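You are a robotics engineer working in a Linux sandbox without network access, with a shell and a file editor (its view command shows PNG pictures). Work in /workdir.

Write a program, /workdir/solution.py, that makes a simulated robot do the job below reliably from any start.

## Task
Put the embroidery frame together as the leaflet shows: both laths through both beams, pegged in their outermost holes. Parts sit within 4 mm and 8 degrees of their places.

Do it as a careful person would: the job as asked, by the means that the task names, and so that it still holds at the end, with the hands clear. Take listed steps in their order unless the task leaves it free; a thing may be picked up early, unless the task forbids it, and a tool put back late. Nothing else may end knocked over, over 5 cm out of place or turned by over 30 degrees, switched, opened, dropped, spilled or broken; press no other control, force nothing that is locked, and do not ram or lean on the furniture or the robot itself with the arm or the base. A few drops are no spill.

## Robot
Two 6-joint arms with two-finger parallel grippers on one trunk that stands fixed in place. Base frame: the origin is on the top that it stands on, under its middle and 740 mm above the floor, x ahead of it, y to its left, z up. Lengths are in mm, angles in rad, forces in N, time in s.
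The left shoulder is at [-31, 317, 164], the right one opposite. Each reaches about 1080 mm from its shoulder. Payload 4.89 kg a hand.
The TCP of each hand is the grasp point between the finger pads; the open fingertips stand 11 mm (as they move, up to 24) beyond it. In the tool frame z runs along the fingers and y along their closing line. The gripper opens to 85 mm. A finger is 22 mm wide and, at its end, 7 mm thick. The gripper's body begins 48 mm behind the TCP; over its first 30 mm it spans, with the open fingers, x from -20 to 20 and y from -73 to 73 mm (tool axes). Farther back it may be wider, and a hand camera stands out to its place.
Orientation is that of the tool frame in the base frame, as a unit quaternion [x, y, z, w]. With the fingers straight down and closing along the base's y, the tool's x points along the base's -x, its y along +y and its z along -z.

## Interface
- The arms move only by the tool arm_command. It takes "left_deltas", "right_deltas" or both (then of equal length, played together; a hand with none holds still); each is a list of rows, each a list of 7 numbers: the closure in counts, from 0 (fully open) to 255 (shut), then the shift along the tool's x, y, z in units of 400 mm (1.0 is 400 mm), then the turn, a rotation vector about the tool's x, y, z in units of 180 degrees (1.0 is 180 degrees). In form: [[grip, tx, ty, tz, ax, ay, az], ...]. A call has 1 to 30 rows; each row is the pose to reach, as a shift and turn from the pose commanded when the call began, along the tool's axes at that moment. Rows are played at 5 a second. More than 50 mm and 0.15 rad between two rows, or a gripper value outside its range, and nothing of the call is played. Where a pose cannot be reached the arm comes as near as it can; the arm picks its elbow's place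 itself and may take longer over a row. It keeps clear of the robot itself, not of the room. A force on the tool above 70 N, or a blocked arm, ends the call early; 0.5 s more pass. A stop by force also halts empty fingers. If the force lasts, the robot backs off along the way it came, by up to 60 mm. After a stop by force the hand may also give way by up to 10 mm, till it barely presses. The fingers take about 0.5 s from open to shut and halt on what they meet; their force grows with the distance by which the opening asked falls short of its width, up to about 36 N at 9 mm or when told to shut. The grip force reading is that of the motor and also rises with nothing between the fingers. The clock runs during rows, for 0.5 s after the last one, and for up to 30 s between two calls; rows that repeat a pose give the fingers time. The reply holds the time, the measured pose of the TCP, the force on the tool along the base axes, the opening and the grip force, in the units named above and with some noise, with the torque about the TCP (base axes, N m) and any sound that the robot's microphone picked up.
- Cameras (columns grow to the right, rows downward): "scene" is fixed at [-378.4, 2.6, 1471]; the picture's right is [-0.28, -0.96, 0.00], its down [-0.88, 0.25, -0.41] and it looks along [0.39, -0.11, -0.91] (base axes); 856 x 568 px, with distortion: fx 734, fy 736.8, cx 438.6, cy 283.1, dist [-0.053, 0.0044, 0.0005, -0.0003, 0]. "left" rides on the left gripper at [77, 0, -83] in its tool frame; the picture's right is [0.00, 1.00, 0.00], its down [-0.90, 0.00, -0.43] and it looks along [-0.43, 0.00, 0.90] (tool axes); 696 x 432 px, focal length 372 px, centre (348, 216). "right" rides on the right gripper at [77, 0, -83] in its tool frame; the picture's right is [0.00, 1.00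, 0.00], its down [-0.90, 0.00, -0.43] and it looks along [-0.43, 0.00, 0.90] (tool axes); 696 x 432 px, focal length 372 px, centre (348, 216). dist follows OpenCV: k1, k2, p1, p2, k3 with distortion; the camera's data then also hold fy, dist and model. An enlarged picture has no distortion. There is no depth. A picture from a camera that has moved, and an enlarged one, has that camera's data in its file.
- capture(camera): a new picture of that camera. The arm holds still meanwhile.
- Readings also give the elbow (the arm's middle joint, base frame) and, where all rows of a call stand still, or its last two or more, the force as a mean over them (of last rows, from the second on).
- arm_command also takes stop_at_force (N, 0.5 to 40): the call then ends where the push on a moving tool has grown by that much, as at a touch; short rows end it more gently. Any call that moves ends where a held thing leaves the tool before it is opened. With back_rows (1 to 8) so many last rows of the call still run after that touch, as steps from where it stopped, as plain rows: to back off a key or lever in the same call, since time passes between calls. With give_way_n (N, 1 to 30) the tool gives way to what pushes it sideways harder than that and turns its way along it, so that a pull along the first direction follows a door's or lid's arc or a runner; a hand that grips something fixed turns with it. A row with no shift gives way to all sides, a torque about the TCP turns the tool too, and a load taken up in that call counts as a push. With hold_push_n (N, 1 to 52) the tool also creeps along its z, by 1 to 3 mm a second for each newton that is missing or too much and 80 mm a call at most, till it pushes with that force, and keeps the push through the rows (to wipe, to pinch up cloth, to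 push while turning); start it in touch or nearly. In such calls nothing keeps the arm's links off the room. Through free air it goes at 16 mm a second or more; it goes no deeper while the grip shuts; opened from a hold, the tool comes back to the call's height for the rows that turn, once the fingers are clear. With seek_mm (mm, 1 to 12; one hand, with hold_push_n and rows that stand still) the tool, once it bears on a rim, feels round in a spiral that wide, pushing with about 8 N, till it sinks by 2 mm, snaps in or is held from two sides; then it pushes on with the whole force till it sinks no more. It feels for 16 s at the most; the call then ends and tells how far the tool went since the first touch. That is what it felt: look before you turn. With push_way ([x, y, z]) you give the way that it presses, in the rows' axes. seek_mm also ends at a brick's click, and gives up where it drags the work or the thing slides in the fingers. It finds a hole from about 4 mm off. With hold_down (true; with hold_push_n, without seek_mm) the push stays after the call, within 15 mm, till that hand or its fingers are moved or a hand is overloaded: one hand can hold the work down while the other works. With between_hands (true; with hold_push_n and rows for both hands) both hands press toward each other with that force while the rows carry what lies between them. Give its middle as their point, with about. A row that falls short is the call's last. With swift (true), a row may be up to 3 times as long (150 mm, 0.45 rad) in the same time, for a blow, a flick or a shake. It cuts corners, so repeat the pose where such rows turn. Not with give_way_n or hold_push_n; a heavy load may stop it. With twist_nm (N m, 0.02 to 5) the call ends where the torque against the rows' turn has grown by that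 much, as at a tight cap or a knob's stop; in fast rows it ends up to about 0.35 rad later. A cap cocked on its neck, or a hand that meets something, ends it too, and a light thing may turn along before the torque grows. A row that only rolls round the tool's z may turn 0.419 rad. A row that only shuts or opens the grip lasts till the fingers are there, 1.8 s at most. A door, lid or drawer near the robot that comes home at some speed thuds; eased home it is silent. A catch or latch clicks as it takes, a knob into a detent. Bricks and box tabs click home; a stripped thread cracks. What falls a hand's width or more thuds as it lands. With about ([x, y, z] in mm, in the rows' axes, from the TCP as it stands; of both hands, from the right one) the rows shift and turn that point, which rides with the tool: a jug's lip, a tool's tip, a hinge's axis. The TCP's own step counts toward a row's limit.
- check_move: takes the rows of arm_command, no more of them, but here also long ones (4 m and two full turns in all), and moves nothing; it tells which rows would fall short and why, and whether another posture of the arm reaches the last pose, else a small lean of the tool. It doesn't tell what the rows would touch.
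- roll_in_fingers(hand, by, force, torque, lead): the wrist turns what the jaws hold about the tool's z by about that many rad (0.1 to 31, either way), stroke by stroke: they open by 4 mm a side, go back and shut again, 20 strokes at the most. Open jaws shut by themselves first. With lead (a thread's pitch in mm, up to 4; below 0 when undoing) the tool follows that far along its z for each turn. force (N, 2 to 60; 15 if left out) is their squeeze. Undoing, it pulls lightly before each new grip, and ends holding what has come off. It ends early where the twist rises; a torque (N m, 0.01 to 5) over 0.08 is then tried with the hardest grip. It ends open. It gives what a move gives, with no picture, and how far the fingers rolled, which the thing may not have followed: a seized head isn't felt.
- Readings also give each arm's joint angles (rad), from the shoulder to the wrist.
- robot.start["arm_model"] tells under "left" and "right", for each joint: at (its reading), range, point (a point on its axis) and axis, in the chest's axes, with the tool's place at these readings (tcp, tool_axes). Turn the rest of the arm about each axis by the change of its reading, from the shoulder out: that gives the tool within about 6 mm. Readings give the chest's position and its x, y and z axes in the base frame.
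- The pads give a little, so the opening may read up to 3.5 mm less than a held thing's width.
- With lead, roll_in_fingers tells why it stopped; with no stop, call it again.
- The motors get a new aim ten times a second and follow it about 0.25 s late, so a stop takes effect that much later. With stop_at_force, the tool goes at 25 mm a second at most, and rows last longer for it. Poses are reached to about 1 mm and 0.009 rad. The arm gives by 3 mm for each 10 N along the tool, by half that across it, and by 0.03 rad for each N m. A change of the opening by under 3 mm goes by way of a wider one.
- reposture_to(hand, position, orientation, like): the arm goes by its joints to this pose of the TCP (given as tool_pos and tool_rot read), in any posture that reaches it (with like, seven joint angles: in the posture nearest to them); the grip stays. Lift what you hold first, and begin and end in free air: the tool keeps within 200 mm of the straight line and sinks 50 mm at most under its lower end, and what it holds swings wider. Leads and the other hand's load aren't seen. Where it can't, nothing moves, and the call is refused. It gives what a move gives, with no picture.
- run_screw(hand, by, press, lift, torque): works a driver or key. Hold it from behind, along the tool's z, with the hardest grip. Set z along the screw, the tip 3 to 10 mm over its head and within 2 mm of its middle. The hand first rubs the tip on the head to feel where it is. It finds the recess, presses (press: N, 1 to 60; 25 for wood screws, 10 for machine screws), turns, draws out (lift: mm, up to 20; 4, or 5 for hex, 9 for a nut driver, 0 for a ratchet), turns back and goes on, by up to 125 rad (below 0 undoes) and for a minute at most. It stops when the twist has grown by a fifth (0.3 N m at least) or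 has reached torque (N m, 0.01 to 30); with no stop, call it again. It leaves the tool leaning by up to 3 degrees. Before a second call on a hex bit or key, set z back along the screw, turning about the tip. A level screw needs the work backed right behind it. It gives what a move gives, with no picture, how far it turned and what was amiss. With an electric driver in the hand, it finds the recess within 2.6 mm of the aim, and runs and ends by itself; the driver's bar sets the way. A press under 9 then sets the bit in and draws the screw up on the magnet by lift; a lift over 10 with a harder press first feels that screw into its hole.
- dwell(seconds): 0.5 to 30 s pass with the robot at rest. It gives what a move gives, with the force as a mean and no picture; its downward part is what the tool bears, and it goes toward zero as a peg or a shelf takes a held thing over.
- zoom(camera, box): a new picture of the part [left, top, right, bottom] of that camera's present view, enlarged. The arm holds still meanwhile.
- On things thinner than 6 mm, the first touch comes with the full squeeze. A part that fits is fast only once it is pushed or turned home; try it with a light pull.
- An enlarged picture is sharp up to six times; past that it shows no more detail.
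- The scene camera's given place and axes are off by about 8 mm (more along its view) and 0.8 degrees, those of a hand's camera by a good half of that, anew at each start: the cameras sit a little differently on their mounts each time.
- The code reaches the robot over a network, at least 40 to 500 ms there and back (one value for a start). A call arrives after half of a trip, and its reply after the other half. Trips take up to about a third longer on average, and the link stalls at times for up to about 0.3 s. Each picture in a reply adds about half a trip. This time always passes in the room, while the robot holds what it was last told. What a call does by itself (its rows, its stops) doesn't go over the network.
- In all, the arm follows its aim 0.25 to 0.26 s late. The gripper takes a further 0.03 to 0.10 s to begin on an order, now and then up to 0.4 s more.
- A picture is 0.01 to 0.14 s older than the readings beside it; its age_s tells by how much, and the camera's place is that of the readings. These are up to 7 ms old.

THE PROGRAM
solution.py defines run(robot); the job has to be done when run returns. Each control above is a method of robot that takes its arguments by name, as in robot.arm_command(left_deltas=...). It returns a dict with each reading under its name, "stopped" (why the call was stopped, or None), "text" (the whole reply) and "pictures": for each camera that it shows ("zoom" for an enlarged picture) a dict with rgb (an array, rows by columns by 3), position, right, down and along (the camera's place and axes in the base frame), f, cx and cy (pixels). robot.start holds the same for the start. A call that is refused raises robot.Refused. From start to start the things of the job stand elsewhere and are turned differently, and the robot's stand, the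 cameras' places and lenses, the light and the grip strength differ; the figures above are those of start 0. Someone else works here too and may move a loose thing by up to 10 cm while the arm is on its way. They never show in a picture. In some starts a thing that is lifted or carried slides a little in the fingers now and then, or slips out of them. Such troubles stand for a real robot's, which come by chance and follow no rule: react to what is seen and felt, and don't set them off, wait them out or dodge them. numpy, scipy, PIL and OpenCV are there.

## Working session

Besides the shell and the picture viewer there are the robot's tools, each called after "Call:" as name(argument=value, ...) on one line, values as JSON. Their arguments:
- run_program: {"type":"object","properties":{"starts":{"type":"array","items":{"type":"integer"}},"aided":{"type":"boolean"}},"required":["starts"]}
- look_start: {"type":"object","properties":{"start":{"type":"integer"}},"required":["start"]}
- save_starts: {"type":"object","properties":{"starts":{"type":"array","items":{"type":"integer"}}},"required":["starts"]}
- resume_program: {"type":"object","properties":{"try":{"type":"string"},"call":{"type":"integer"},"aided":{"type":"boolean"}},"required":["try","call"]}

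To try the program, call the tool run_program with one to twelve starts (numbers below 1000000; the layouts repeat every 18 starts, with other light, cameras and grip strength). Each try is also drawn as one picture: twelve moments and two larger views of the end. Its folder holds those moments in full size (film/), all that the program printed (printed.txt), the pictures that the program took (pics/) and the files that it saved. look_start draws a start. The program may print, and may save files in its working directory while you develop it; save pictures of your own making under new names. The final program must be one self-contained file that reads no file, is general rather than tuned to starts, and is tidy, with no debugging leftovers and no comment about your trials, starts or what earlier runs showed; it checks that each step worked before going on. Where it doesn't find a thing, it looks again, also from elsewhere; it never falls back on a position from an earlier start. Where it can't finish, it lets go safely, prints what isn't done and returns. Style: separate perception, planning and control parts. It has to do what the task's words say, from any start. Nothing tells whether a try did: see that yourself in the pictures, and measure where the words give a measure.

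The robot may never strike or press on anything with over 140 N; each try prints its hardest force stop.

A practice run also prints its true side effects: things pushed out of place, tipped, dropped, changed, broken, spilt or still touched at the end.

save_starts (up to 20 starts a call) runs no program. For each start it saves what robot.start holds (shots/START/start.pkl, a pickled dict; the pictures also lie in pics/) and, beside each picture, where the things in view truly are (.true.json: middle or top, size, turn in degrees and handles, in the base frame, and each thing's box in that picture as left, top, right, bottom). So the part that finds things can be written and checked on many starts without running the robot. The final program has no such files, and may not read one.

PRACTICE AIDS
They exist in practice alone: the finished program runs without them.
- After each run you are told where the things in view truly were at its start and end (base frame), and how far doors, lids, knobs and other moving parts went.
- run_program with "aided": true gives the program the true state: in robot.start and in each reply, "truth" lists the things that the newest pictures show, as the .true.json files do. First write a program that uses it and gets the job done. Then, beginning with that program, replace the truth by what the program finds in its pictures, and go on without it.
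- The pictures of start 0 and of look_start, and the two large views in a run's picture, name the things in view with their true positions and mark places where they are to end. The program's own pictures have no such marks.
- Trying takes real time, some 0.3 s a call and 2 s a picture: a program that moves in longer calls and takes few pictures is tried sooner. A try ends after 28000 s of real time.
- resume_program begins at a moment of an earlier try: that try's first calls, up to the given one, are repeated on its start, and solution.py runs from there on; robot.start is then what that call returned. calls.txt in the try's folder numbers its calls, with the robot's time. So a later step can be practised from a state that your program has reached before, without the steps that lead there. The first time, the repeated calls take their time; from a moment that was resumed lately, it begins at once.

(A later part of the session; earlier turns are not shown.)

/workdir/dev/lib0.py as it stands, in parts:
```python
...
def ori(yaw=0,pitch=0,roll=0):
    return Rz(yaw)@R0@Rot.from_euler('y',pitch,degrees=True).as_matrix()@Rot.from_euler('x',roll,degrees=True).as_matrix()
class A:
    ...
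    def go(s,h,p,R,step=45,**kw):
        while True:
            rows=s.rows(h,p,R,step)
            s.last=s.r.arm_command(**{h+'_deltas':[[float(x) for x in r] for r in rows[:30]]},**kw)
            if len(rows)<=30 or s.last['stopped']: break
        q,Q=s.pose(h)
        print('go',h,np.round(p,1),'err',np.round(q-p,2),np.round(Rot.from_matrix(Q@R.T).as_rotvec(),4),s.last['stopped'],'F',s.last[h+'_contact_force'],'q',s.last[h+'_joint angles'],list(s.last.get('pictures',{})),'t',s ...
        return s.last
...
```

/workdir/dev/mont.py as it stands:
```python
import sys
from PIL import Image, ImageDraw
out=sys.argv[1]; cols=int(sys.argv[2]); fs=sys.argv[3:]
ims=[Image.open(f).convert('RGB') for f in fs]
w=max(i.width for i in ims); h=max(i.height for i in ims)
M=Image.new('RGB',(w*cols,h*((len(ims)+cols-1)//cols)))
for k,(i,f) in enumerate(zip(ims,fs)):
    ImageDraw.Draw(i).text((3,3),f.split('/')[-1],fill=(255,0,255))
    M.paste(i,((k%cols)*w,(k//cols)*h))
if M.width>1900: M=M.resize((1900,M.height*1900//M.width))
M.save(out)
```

```bash
cd /workdir; R=runs/003_start2/pics; python3 dev/mont.py /tmp/a.png 2 $R/003_left.png $R/006_left.png $R/007_scene.png $R/000_left.png; cat $R/003_left.json $R/006_left.json $R/007_scene.json
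```

```text
{"position": [230.8, 127.7, 414.0], "right": [1.0, -0.002, -0.0011], "down": [-0.0013, -0.9012, 0.4332], "along": [-0.0019, -0.4332, -0.9012], "f": 372.3, "cx": 348.0, "cy": 216.0, "age_s": 0.129}{"position": [305.9, 50.0, 413.1], "right": [0.0003, -1.0, -0.0022], "down": [-0.9012, -0.0012, 0.4334], "along": [-0.4334, 0.0019, -0.9012], "f": 372.3, "cx": 348.0, "cy": 216.0, "age_s": 0.103}{"position": [-98.2, 9.3, 830.5], "right": [0.1493, -0.9888, 0.0], "down": [-0.9091, -0.1372, -0.3933], "along": [0.3889, 0.0587, -0.9194], "f": 410.1, "cx": 438.6, "cy": 283.1, "fy": 411.6, "dist": [-0.053, 0.0044, 0.0005, -0.0003, 0], "model": "radial", "age_s": 0.106}
```

View /tmp/a.png

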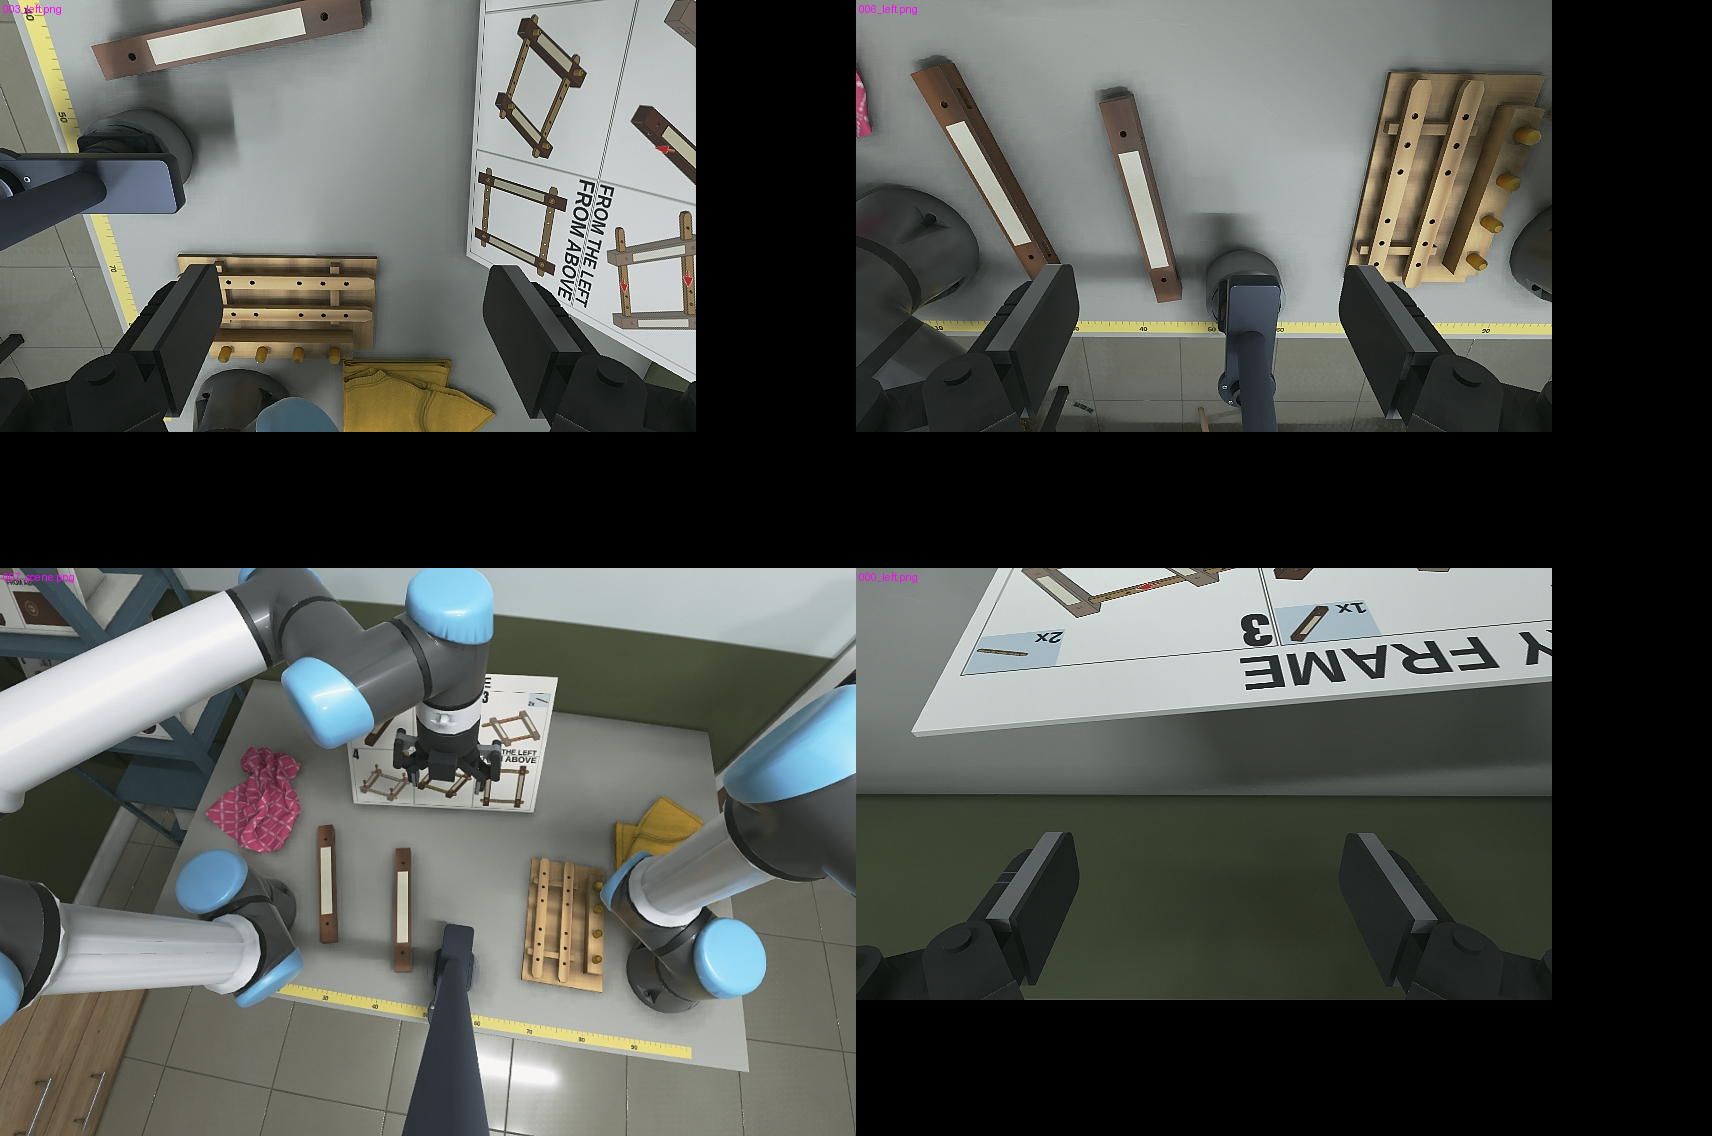

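```bash
cd /workdir; cat dev/lib0.py > solution.py; cat >> solution.py <<'E'
def proj(pic,P):
    d=np.array(P,float)-pic['position']; z=d@pic['along']
    return np.array([pic['cx']+pic['f']*(d@pic['right'])/z,pic['cy']+pic['f']*(d@pic['down'])/z])
def run(robot):
    a=A(robot); shots=[]
    def cap(h,pts=(),half=58):
        r=robot.capture(camera=h); pic=r['pictures'][h]; shots.append((h,pic,r[h+'_tool_pos'],r[h+'_tool_rot']))
        for P in pts:
            u,v=proj(pic,P)
            try:
                r=robot.zoom(camera=h,box=[int(u-half),int(v-half*.62),int(u+half),int(v+half*.62)])
                shots.append((h,r['pictures']['zoom'],r[h+'_tool_pos'],r[h+'_tool_rot']))
            except robot.Refused as e: print(e)
    a.go('right',[350,-700,330],ori(0))
    a.go('right',[60,-850,330],ori(-30))
    a.go('left',[400,0,360],ori(0))
    a.go('left',[230,50,330],ori(-90))
    c=np.array([114,121,26.]); u=np.array([np.cos(np.radians(10)),np.sin(np.radians(10)),0]); n=np.array([-u[1],u[0],0])
    h=c+95*u
    a.go('left',[160,121,200],ori(-80))
    a.go('left',c+[0,-40,140],ori(-80,20)); cap('left',[h,c-95*u])
    a.go('left',h+[0,-20,70],ori(-80)); cap('left',[h,c+130*u])
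    a.go('left',[220,30,150],ori(0))
    # side view of the slot from -y
    a.go('left',h-n*60+[0,0,60],ori(100,-25)); cap('left',[h-16*n-[0,0,13]])
    a.go('left',h-n*60+[0,0,15],ori(100,-35)); cap('left',[h-16*n-[0,0,13]])
    a.go('left',[220,0,150],ori(60))
    # laths
    a.go('left',[170,-200,200],ori(-90,15)); cap('left',[[137,-162,28],[250,-164,28],[211,-273,53]])
    a.go('left',[230,-200,90],ori(-90)); cap('left',[[250,-164,28],[211,-273,53]])
    a.go('left',[240,-130,60],ori(-90,-35)); cap('left',[[255,-164,28],[211,-273,45]])
    a.go('left',[211,-273,120],ori(-180)); cap('left',[[211,-273,45]])
    a.grip['left']=150
    a.go('left',[211,-273,65],ori(-180)); cap('left',[[211,-273,45]])
    print(a.last['left_finger_gap'])
    a.go('left',[211,-273,120],ori(-180))
    a.go('left',[220,0,120],ori(-180))
    for g in (0,60,100,140,170,200,230,255):
        a.grip['left']=g
        a.go('left',[220,0,35],ori(-180))
        r=robot.dwell(seconds=0.5); a.last=r
        gap=r['left_finger_gap']
        r=a.go('left',[220,0,5],ori(-180),step=2,stop_at_force=3)
        r=robot.dwell(seconds=0.5); a.last=r
        print('grip',g,'gap',gap,r['left_tool_pos'],r['left_contact_force'],r['left_gripper_force'])
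        a.go('left',[220,0,35],ori(-180))
    pickle.dump(shots,open('shots_a.pkl','wb'))
E
```

```text
(no output)
```

Call:
run_program(starts=[2], aided=true)

```text
start 2: the program crashed; ended at 13 s after 7 calls; force stops 0; side effects: none; picture: runs/004_start2/film.png
truly, at the start (base frame, mm): frame beam middle [114.0, 121.0, 13.0], turned -80.0 degrees; frame beam middle [145.0, 292.0, 13.0], turned -74.0 degrees; frame lath middle [137.0, -162.0, 24.0], turned -91.0 degrees; frame lath middle [137.0, -214.0, 24.0], turned -91.0 degrees; brass peg middle [61.0, -271.0, 32.0], turned 89.0 degrees; brass peg middle [111.0, -271.0, 32.0], turned 89.0 degrees; brass peg middle [161.0, -272.0, 32.0], turned 89.0 degrees; brass peg middle [211.0, -273.0, 32.0], turned 89.0 degrees; frame leaflet middle [459.0, 84.0, 133.0], turned -85.0 degrees; yellow t-shirt middle [322.0, -444.0, 9.0], its own corners (two of the hem, then the upper outer ends) [[388.0, -323.0, 2.0], [381.0, -324.0, 16.0], [459.0, -425.0, 9.0], [468.0, -435.0, 10.0]], the middle of its top edge [226.0, -347.0, 23.0], 32% lying open
truly, at the end (base frame, mm): frame beam middle [114.0, 121.0, 13.0], turned -80.0 degrees; frame beam middle [145.0, 292.0, 13.0], turned -74.0 degrees; frame lath middle [137.0, -162.0, 24.0], turned -91.0 degrees; frame lath middle [137.0, -214.0, 24.0], turned -91.0 degrees; brass peg middle [61.0, -271.0, 32.0], turned 89.0 degrees; brass peg middle [111.0, -271.0, 32.0], turned 89.0 degrees; brass peg middle [161.0, -272.0, 32.0], turned 89.0 degrees; brass peg middle [211.0, -273.0, 32.0], turned 89.0 degrees; frame leaflet middle [459.0, 84.0, 133.0], turned -85.0 degrees; lath board middle [137.0, -217.0, 17.0], turned -91.0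 degrees
go right [ 350 -700  330] err [-0.4 -0.6 -0.1] [ 0.    -0.006  0.   ] None F [-0.6, -0.4, 0.4] q [-1.112, -0.267, 0.0, 1.843, 1.578, 1.566, -1.112] [] t 1.4
go right [  60 -850  330] err [1.1 0.5 1. ] [ 0.0007  0.0102 -0.0003] None F [0.4, 0.4, -0.5] q [-1.88, -0.199, 0.0, 1.791, 1.595, 1.58, -1.356] [] t 4.5
go left [400   0 360] err [-0.3  0.2 -1.5] [ 0.    -0.002  0.002] None F [-0.6, 0.3, -1.2] q [0.641, 0.073, 0.0, 1.466, 1.539, 1.571, 0.641] [] t 6.1
go left [230  50 330] err [0.5 0.4 1.8] [ 0.0042  0.0014 -0.0071] None F [-0.6, -0.4, 0.0] q [0.805, -0.253, 0.0, 1.827, 1.571, 1.573, -0.773] [] t 9.3
go left [160 121 200] err [-1.4 -1.3 -0.9] [-0.0015  0.0013  0.0024] None F [-1.1, 0.5, -0.1] q [0.813, -0.471, 0.0, 2.304, 1.834, 1.569, -0.581] [] t 10.8
go left [114.  81. 166.] err [ 0.6 -0.3 -0.5] [ 0.0019 -0.0019  0.0004] None F [0.2, -0.3, -0.3] q [1.091, -0.11, 0.0, 2.105, 1.66, 1.677, -0.286] [] t 12.1
Traceback (most recent call last):
  File "solution.py", line 46, in run
    a.go('left',c+[0,-40,140],ori(-80,20)); cap('left',[h,c-95*u])
                                            ~~~^^^^^^^^^^^^^^^^^^^
  File "solution.py", line 32, in cap
    r=robot.capture(camera=h); pic=r['pictures'][h]; shots.append((h,pic,r[h+'_tool_pos'],r[h+'_tool_rot']))
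                                                                         ~^^^^^^^^^^^^^^^
KeyError: 'left_tool_pos'
```

```bash
cd /workdir; python3 - <<'E'
s=open('solution.py').read()
s=s.replace("""        r=robot.capture(camera=h); pic=r['pictures'][h]; shots.append((h,pic,r[h+'_tool_pos'],r[h+'_tool_rot']))""","""        a.last=w=robot.dwell(seconds=0.5); print('  settled',w[h+'_tool_pos'],w[h+'_tool_rot'])
        r=robot.capture(camera=h); pic=r['pictures'][h]; shots.append((h,pic,w[h+'_tool_pos'],w[h+'_tool_rot']))
        if len(shots)==1: print(r.keys(), r['text'])""").replace("r['pictures']['zoom'],r[h+'_tool_pos'],r[h+'_tool_rot']","r['pictures']['zoom'],w[h+'_tool_pos'],w[h+'_tool_rot']")
open('solution.py','w').write(s)
E
```

```text
(no output)
```

Call:
run_program(starts=[2], aided=true)

```text
start 2: the program ran to its end; ended at 113 s after 91 calls; force stops 0; side effects: none; picture: runs/005_start2/film.png
truly, at the start (base frame, mm): frame beam middle [114.0, 121.0, 13.0], turned -80.0 degrees; frame beam middle [145.0, 292.0, 13.0], turned -74.0 degrees; frame lath middle [137.0, -162.0, 24.0], turned -91.0 degrees; frame lath middle [137.0, -214.0, 24.0], turned -91.0 degrees; brass peg middle [61.0, -271.0, 32.0], turned 89.0 degrees; brass peg middle [111.0, -271.0, 32.0], turned 89.0 degrees; brass peg middle [161.0, -272.0, 32.0], turned 89.0 degrees; brass peg middle [211.0, -273.0, 32.0], turned 89.0 degrees; frame leaflet middle [459.0, 84.0, 133.0], turned -85.0 degrees; yellow t-shirt middle [322.0, -444.0, 9.0], its own corners (two of the hem, then the upper outer ends) [[388.0, -323.0, 2.0], [381.0, -324.0, 16.0], [459.0, -425.0, 9.0], [468.0, -435.0, 10.0]], the middle of its top edge [226.0, -347.0, 23.0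], 32% lying open
truly, at the end (base frame, mm): frame beam middle [114.0, 121.0, 13.0], turned -80.0 degrees; frame beam middle [145.0, 292.0, 13.0], turned -74.0 degrees; frame lath middle [137.0, -162.0, 24.0], turned -91.0 degrees; frame lath middle [137.0, -214.0, 24.0], turned -91.0 degrees; brass peg middle [61.0, -271.0, 32.0], turned 89.0 degrees; brass peg middle [111.0, -271.0, 32.0], turned 89.0 degrees; brass peg middle [161.0, -272.0, 32.0], turned 89.0 degrees; brass peg middle [211.0, -273.0, 32.0], turned 89.0 degrees; lath board middle [137.0, -217.0, 17.0], turned -91.0 degrees; frame leaflet middle [459.0, 84.0, 133.0], turned -85.0 degrees
0   0   5] err [-0.1 -0.1 18.6] [ 0.     0.    -0.006] stopped in row 7 (left hand): the force on the tool changed by as much as was asked; the commanded pose now lies on the row's line, as far along as the tool got F [-0.1, -0.3, 1.1] q [0.904, 0.22, 0.0, 2.276, 2.496, 1.571, -2.243] [] t 89.7
grip 170 gap 28.6 [219.9, -0.1, 23.6] [-0.7, 0.0, 0.0] 0.0
go left [220   0  35] err [ 0.   0.4 -0.2] [0.    0.    0.004] None F [0.4, 0.0, -0.7] q [0.904, 0.192, 0.0, 2.267, 2.461, 1.571, -2.234] [] t 91.8
go left [220   0  35] err [ 0.3 -0.2  0. ] [0.    0.    0.004] None F [1.0, 0.3, -0.3] q [0.904, 0.194, 0.0, 2.265, 2.459, 1.571, -2.234] [] t 93.2
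go left [220   0   5] err [ 0.1  0.1 19.2] [ 0.002  0.    -0.002] stopped in row 8 (left hand): the force on the tool changed by as much as was asked; the commanded pose now lies on the row's line, as far along as the tool got F [0.3, 0.2, 0.3] q [0.904, 0.22, 0.0, 2.272, 2.492, 1.571, -2.239] [] t 96.6
grip 200 gap 18.5 [220.2, 0.1, 24.2] [0.4, 0.0, 0.7] 0.1
go left [220   0  35] err [-0.3 -0.2  0.1] [ 0.002  0.    -0.002] None F [-0.2, 0.2, 0.5] q [0.906, 0.194, 0.0, 2.264, 2.457, 1.571, -2.238] [] t 98.7
go left [220   0  35] err [-0.2 -0.2  0.1] [ 0.002  0.    -0.002] None F [0.2, 0.4, -0.7] q [0.906, 0.194, 0.0, 2.264, 2.456, 1.571, -2.239] [] t 100.1
go left [220   0   5] err [ 0.1  0.2 19.3] [ 0.002  0.    -0.002] stopped in row 7 (left hand): the force on the tool changed by as much as was asked; the commanded pose now lies on the row's line, as far along as the tool got F [0.0, 0.6, 1.0] q [0.904, 0.22, 0.0, 2.274, 2.492, 1.571, -2.239] [] t 103.5
grip 230 gap 8.6 [220.1, 0.2, 24.3] [-0.8, 0.2, 0.6] 0.1
go left [220   0  35] err [-0.1  0.1 -0.1] [-0.008 -0.     0.008] None F [-0.3, 0.1, 0.5] q [0.902, 0.19, 0.0, 2.272, 2.47, 1.567, -2.232] [] t 105.6
go left [220   0  35] err [-0.1 -0.   0.3] [ 0.002  0.    -0.002] None F [0.3, -0.2, -0.5] q [0.904, 0.192, 0.0, 2.264, 2.456, 1.571, -2.239] [] t 107.0
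go left [220   0   5] err [ 0.  -0.3 18.8] [ 0.002  0.    -0.002] stopped in row 8 (left hand): the force on the tool changed by as much as was asked; the commanded pose now lies on the row's line, as far along as the tool got F [0.4, 0.4, 0.3] q [0.904, 0.222, 0.0, 2.272, 2.492, 1.571, -2.239] [] t 110.4
grip 255 gap 0.0 [220.0, -0.2, 23.8] [-0.5, 0.4, 0.3] 18.0
go left [220   0  35] err [-0.9 -0.3 -0.5] [ 0.     0.    -0.002] None F [0.2, -0.6, 0.4] q [0.906, 0.195, 0.0, 2.265, 2.459, 1.571, -2.238] [] t 112.5
```

```bash
cd /workdir; grep -v "220   0  35" runs/005_start2/printed.txt | cut -c1-150 ; R=runs/005_start2; ls $R $R/pics | tr '\n' ' '; F=($(ls $R/pics/*.png | grep -v 000_)); python3 dev/mont.py /tmp/a.png 2 ${F[@]:0:10};  python3 dev/mont.py /tmp/b.png 2 ${F[@]:10:14}
```

```text
go right [ 350 -700  330] err [-1.1 -0.4 -0.3] [ 0.002 -0.006  0.   ] None F [-0.8, 0.0, 0.1] q [-1.114, -0.269, 0.0, 1.845, 1.578, 1.566, -1.114] [] 
go right [  60 -850  330] err [0.  0.1 2. ] [-0.0028  0.0049 -0.0022] None F [0.1, 0.4, -0.5] q [-1.883, -0.199, 0.0, 1.787, 1.593, 1.576, -1.36] [] t
go left [400   0 360] err [ 1.5 -0.2 -1.2] [0. 0. 0.] None F [-0.6, 0.3, -1.3] q [0.639, 0.077, 0.0, 1.461, 1.538, 1.571, 0.639] [] t 6.0
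go left [230  50 330] err [-0.9 -0.1  0.6] [ 0.0028 -0.0057 -0.0028] None F [0.7, 0.2, -0.3] q [0.81, -0.257, 0.0, 1.834, 1.58, 1.576, -0.764] [] t 9.
go left [160 121 200] err [-0.7  0.  -0.2] [-0.002   0.0069  0.0024] None F [0.0, 0.5, 0.0] q [0.805, -0.475, 0.0, 2.304, 1.827, 1.564, -0.59] [] t 10
go left [114.  81. 166.] err [ 0.3 -0.9 -0.1] [-0.0003 -0.0052  0.0015] None F [-0.3, -0.2, 0.5] q [1.093, -0.11, 0.0, 2.101, 1.658, 1.677, -0.283] []
  settled [114.2, 80.0, 165.7] [0.632, 0.755, 0.112, -0.131]
dict_keys(['stopped', 'text', 'taken', 'truth', 'pictures']) taken
go left [207.6 117.5  96. ] err [-1.16  1.9   0.9 ] [0.0039 0.0046 0.0024] None F [0.0, -0.1, 0.1] q [0.705, -0.25, 0.0, 2.468, 2.213, 1.571, -0.688] 
  settled [206.5, 119.5, 96.9] [0.642, 0.767, 0.001, -0.001]
go left [220  30 150] err [ 0.  -1.4 -0.2] [ 0.002  0.004 -0.006] None F [0.1, -0.2, -0.4] q [0.86, -0.091, 0.0, 2.182, 2.089, 1.569, 0.855] [] t 20.1
go left [218.   78.4  86. ] err [ 0.52 -0.51 -0.2 ] [-0.0023 -0.0064  0.0039] None F [0.4, -0.8, -0.8] q [0.908, 0.131, 0.0, 2.105, 1.85, 1.77, 2.698]
  settled [218.5, 77.9, 85.8] [0.75, -0.626, -0.163, -0.14]
go left [218.   78.4  41. ] err [-0.68  0.89 -0.2 ] [ 0.0013  0.0043 -0.004 ] None F [0.0, 0.5, 0.0] q [0.941, 0.312, 0.0, 2.04, 1.789, 1.824, 2.756] 
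  settled [217.4, 79.3, 41.1] [0.73, -0.615, -0.231, -0.191]
go left [220   0 150] err [ 0.2 -1.6 -0.1] [-0.0017 -0.001   0.    ] None F [0.1, 0.5, -0.6] q [0.906, -0.021, 0.0, 2.119, 2.1, 1.571, 1.953] [] t 30.
go left [ 170 -200  200] err [ 0.3  0.5 -0.4] [0.0034 0.0014 0.0002] None F [0.7, 0.8, -0.7] q [1.215, 0.487, 0.0, 1.293, 1.529, 1.662, -0.344] [] t 3
  settled [170.0, -199.3, 199.7] [0.701, 0.701, 0.094, -0.093]
go left [ 230 -200   90] err [-0.7  0.2  0.1] [ 0.0014  0.0071 -0.0014] None F [0.4, -0.4, 0.6] q [1.093, 0.482, 0.0, 1.648, 2.126, 1.564, -0.48] [] t
  settled [229.3, -199.7, 90.0] [0.708, 0.707, -0.002, -0.002]
go left [ 240 -130   60] err [-0.8 -0.6 -0.3] [ 0.0036 -0.0076 -0.0006] None F [0.9, -0.7, 0.0] q [0.86, 0.38, 0.0, 2.276, 3.147, 1.194, -0.618] [] t 
  settled [239.5, -130.8, 59.4] [0.675, 0.674, -0.209, 0.213]
go left [ 211 -273  120] err [0.9 0.2 0.4] [-0.002  0.002 -0.002] None F [-0.4, 0.4, -0.1] q [1.164, 0.588, 0.0, 1.389, 1.979, 1.567, -1.981] [] t 47.
  settled [212.2, -272.6, 120.4] [1.0, 0.001, -0.001, 0.003]
go left [ 211 -273   65] err [0.  0.  0.5] [ 0.004  0.002 -0.   ] None F [-0.3, 0.3, -0.2] q [1.166, 0.649, 0.0, 1.44, 2.086, 1.569, -1.976] [] t 50.7
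  settled [211.1, -272.9, 65.7] [1.0, 0.0, -0.001, -0.001]
35.2
go left [ 211 -273  120] err [-0.3  1.   0.7] [-0.002 -0.     0.002] None F [0.1, -0.3, -0.2] q [1.166, 0.586, 0.0, 1.393, 1.981, 1.569, -1.976] [] t 
go left [220   0 120] err [-0.1 -0.6 -0.9] [-0.006  0.002  0.002] None F [-0.2, -0.1, 0.5] q [0.902, 0.023, 0.0, 2.169, 2.196, 1.566, -2.238] [] t 55.
go left [220   0   5] err [ 0.2 -0.2  6.2] [ 0.006  0.004 -0.   ] stopped in row 15 (left hand): the force on the tool changed by as much as was asked
grip 0 gap 85.2 [220.2, -0.2, 11.2] [-0.5, 0.8, 0.1] 0.1
go left [220   0   5] err [ 0.5 -0.  12.6] [-0.002  0.002 -0.   ] stopped in row 10 (left hand): the force on the tool changed by as much as was asked
grip 60 gap 65.1 [220.5, -0.0, 17.6] [-0.6, -0.4, 0.5] 0.5
go left [220   0   5] err [-0.2 -0.  15.7] [-0.002 -0.004  0.002] stopped in row 9 (left hand): the force on the tool changed by as much as was asked;
grip 100 gap 52.4 [219.8, -0.0, 20.7] [-0.2, -0.8, 0.3] 0.3
go left [220   0   5] err [ 0.3 -0.3 17.6] [ 0.    -0.004  0.002] stopped in row 9 (left hand): the force on the tool changed by as much as was asked;
grip 140 gap 38.5 [220.2, -0.3, 22.6] [0.0, -0.2, 0.7] 0.1
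go left [220   0   5] err [-0.1 -0.1 18.6] [ 0.     0.    -0.006] stopped in row 7 (left hand): the force on the tool changed by as much as was asked;
grip 170 gap 28.6 [219.9, -0.1, 23.6] [-0.7, 0.0, 0.0] 0.0
go left [220   0   5] err [ 0.1  0.1 19.2] [ 0.002  0.    -0.002] stopped in row 8 (left hand): the force on the tool changed by as much as was asked;
grip 200 gap 18.5 [220.2, 0.1, 24.2] [0.4, 0.0, 0.7] 0.1
go left [220   0   5] err [ 0.1  0.2 19.3] [ 0.002  0.    -0.002] stopped in row 7 (left hand): the force on the tool changed by as much as was asked;
grip 230 gap 8.6 [220.1, 0.2, 24.3] [-0.8, 0.2, 0.6] 0.1
go left [220   0   5] err [ 0.  -0.3 18.8] [ 0.002  0.    -0.002] stopped in row 8 (left hand): the force on the tool changed by as much as was asked;
grip 255 gap 0.0 [220.0, -0.2, 23.8] [-0.5, 0.4, 0.3] 18.0
runs/005_start2: calls.txt film film.png pics printed.txt shots_a.pkl solution.py  runs/005_start2/pics: 000_left.json 000_left.png 000_right.json 000_right.png 000_scene.json 000_scene.png 010_left.json 010_left.png 011_zoom.json 011_zoom.png 012_zoom.json 012_zoom.png 015_left.json 015_left.png 016_zoom.json 016_zoom.png 018_zoom.json 018_zoom.png 023_left.json 023_left.png 024_zoom.json 024_zoom.png 027_left.json 027_left.png 028_zoom.json 028_zoom.png 034_left.json 034_left.png 035_zoom.json 035_zoom.png 036_zoom.json 036_zoom.png 037_zoom.json 037_zoom.png 040_left.json 040_left.png 041_zoom.json 041_zoom.png 042_zoom.json 042_zoom.png 046_left.json 046_left.png 047_zoom.json 047_zoom.png 048_zoom.json 048_zoom.png 052_left.json 052_left.png 053_zoom.json 053_zoom.png 056_left.json 056_left.png 057_zoom.json 057_zoom.png 
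```

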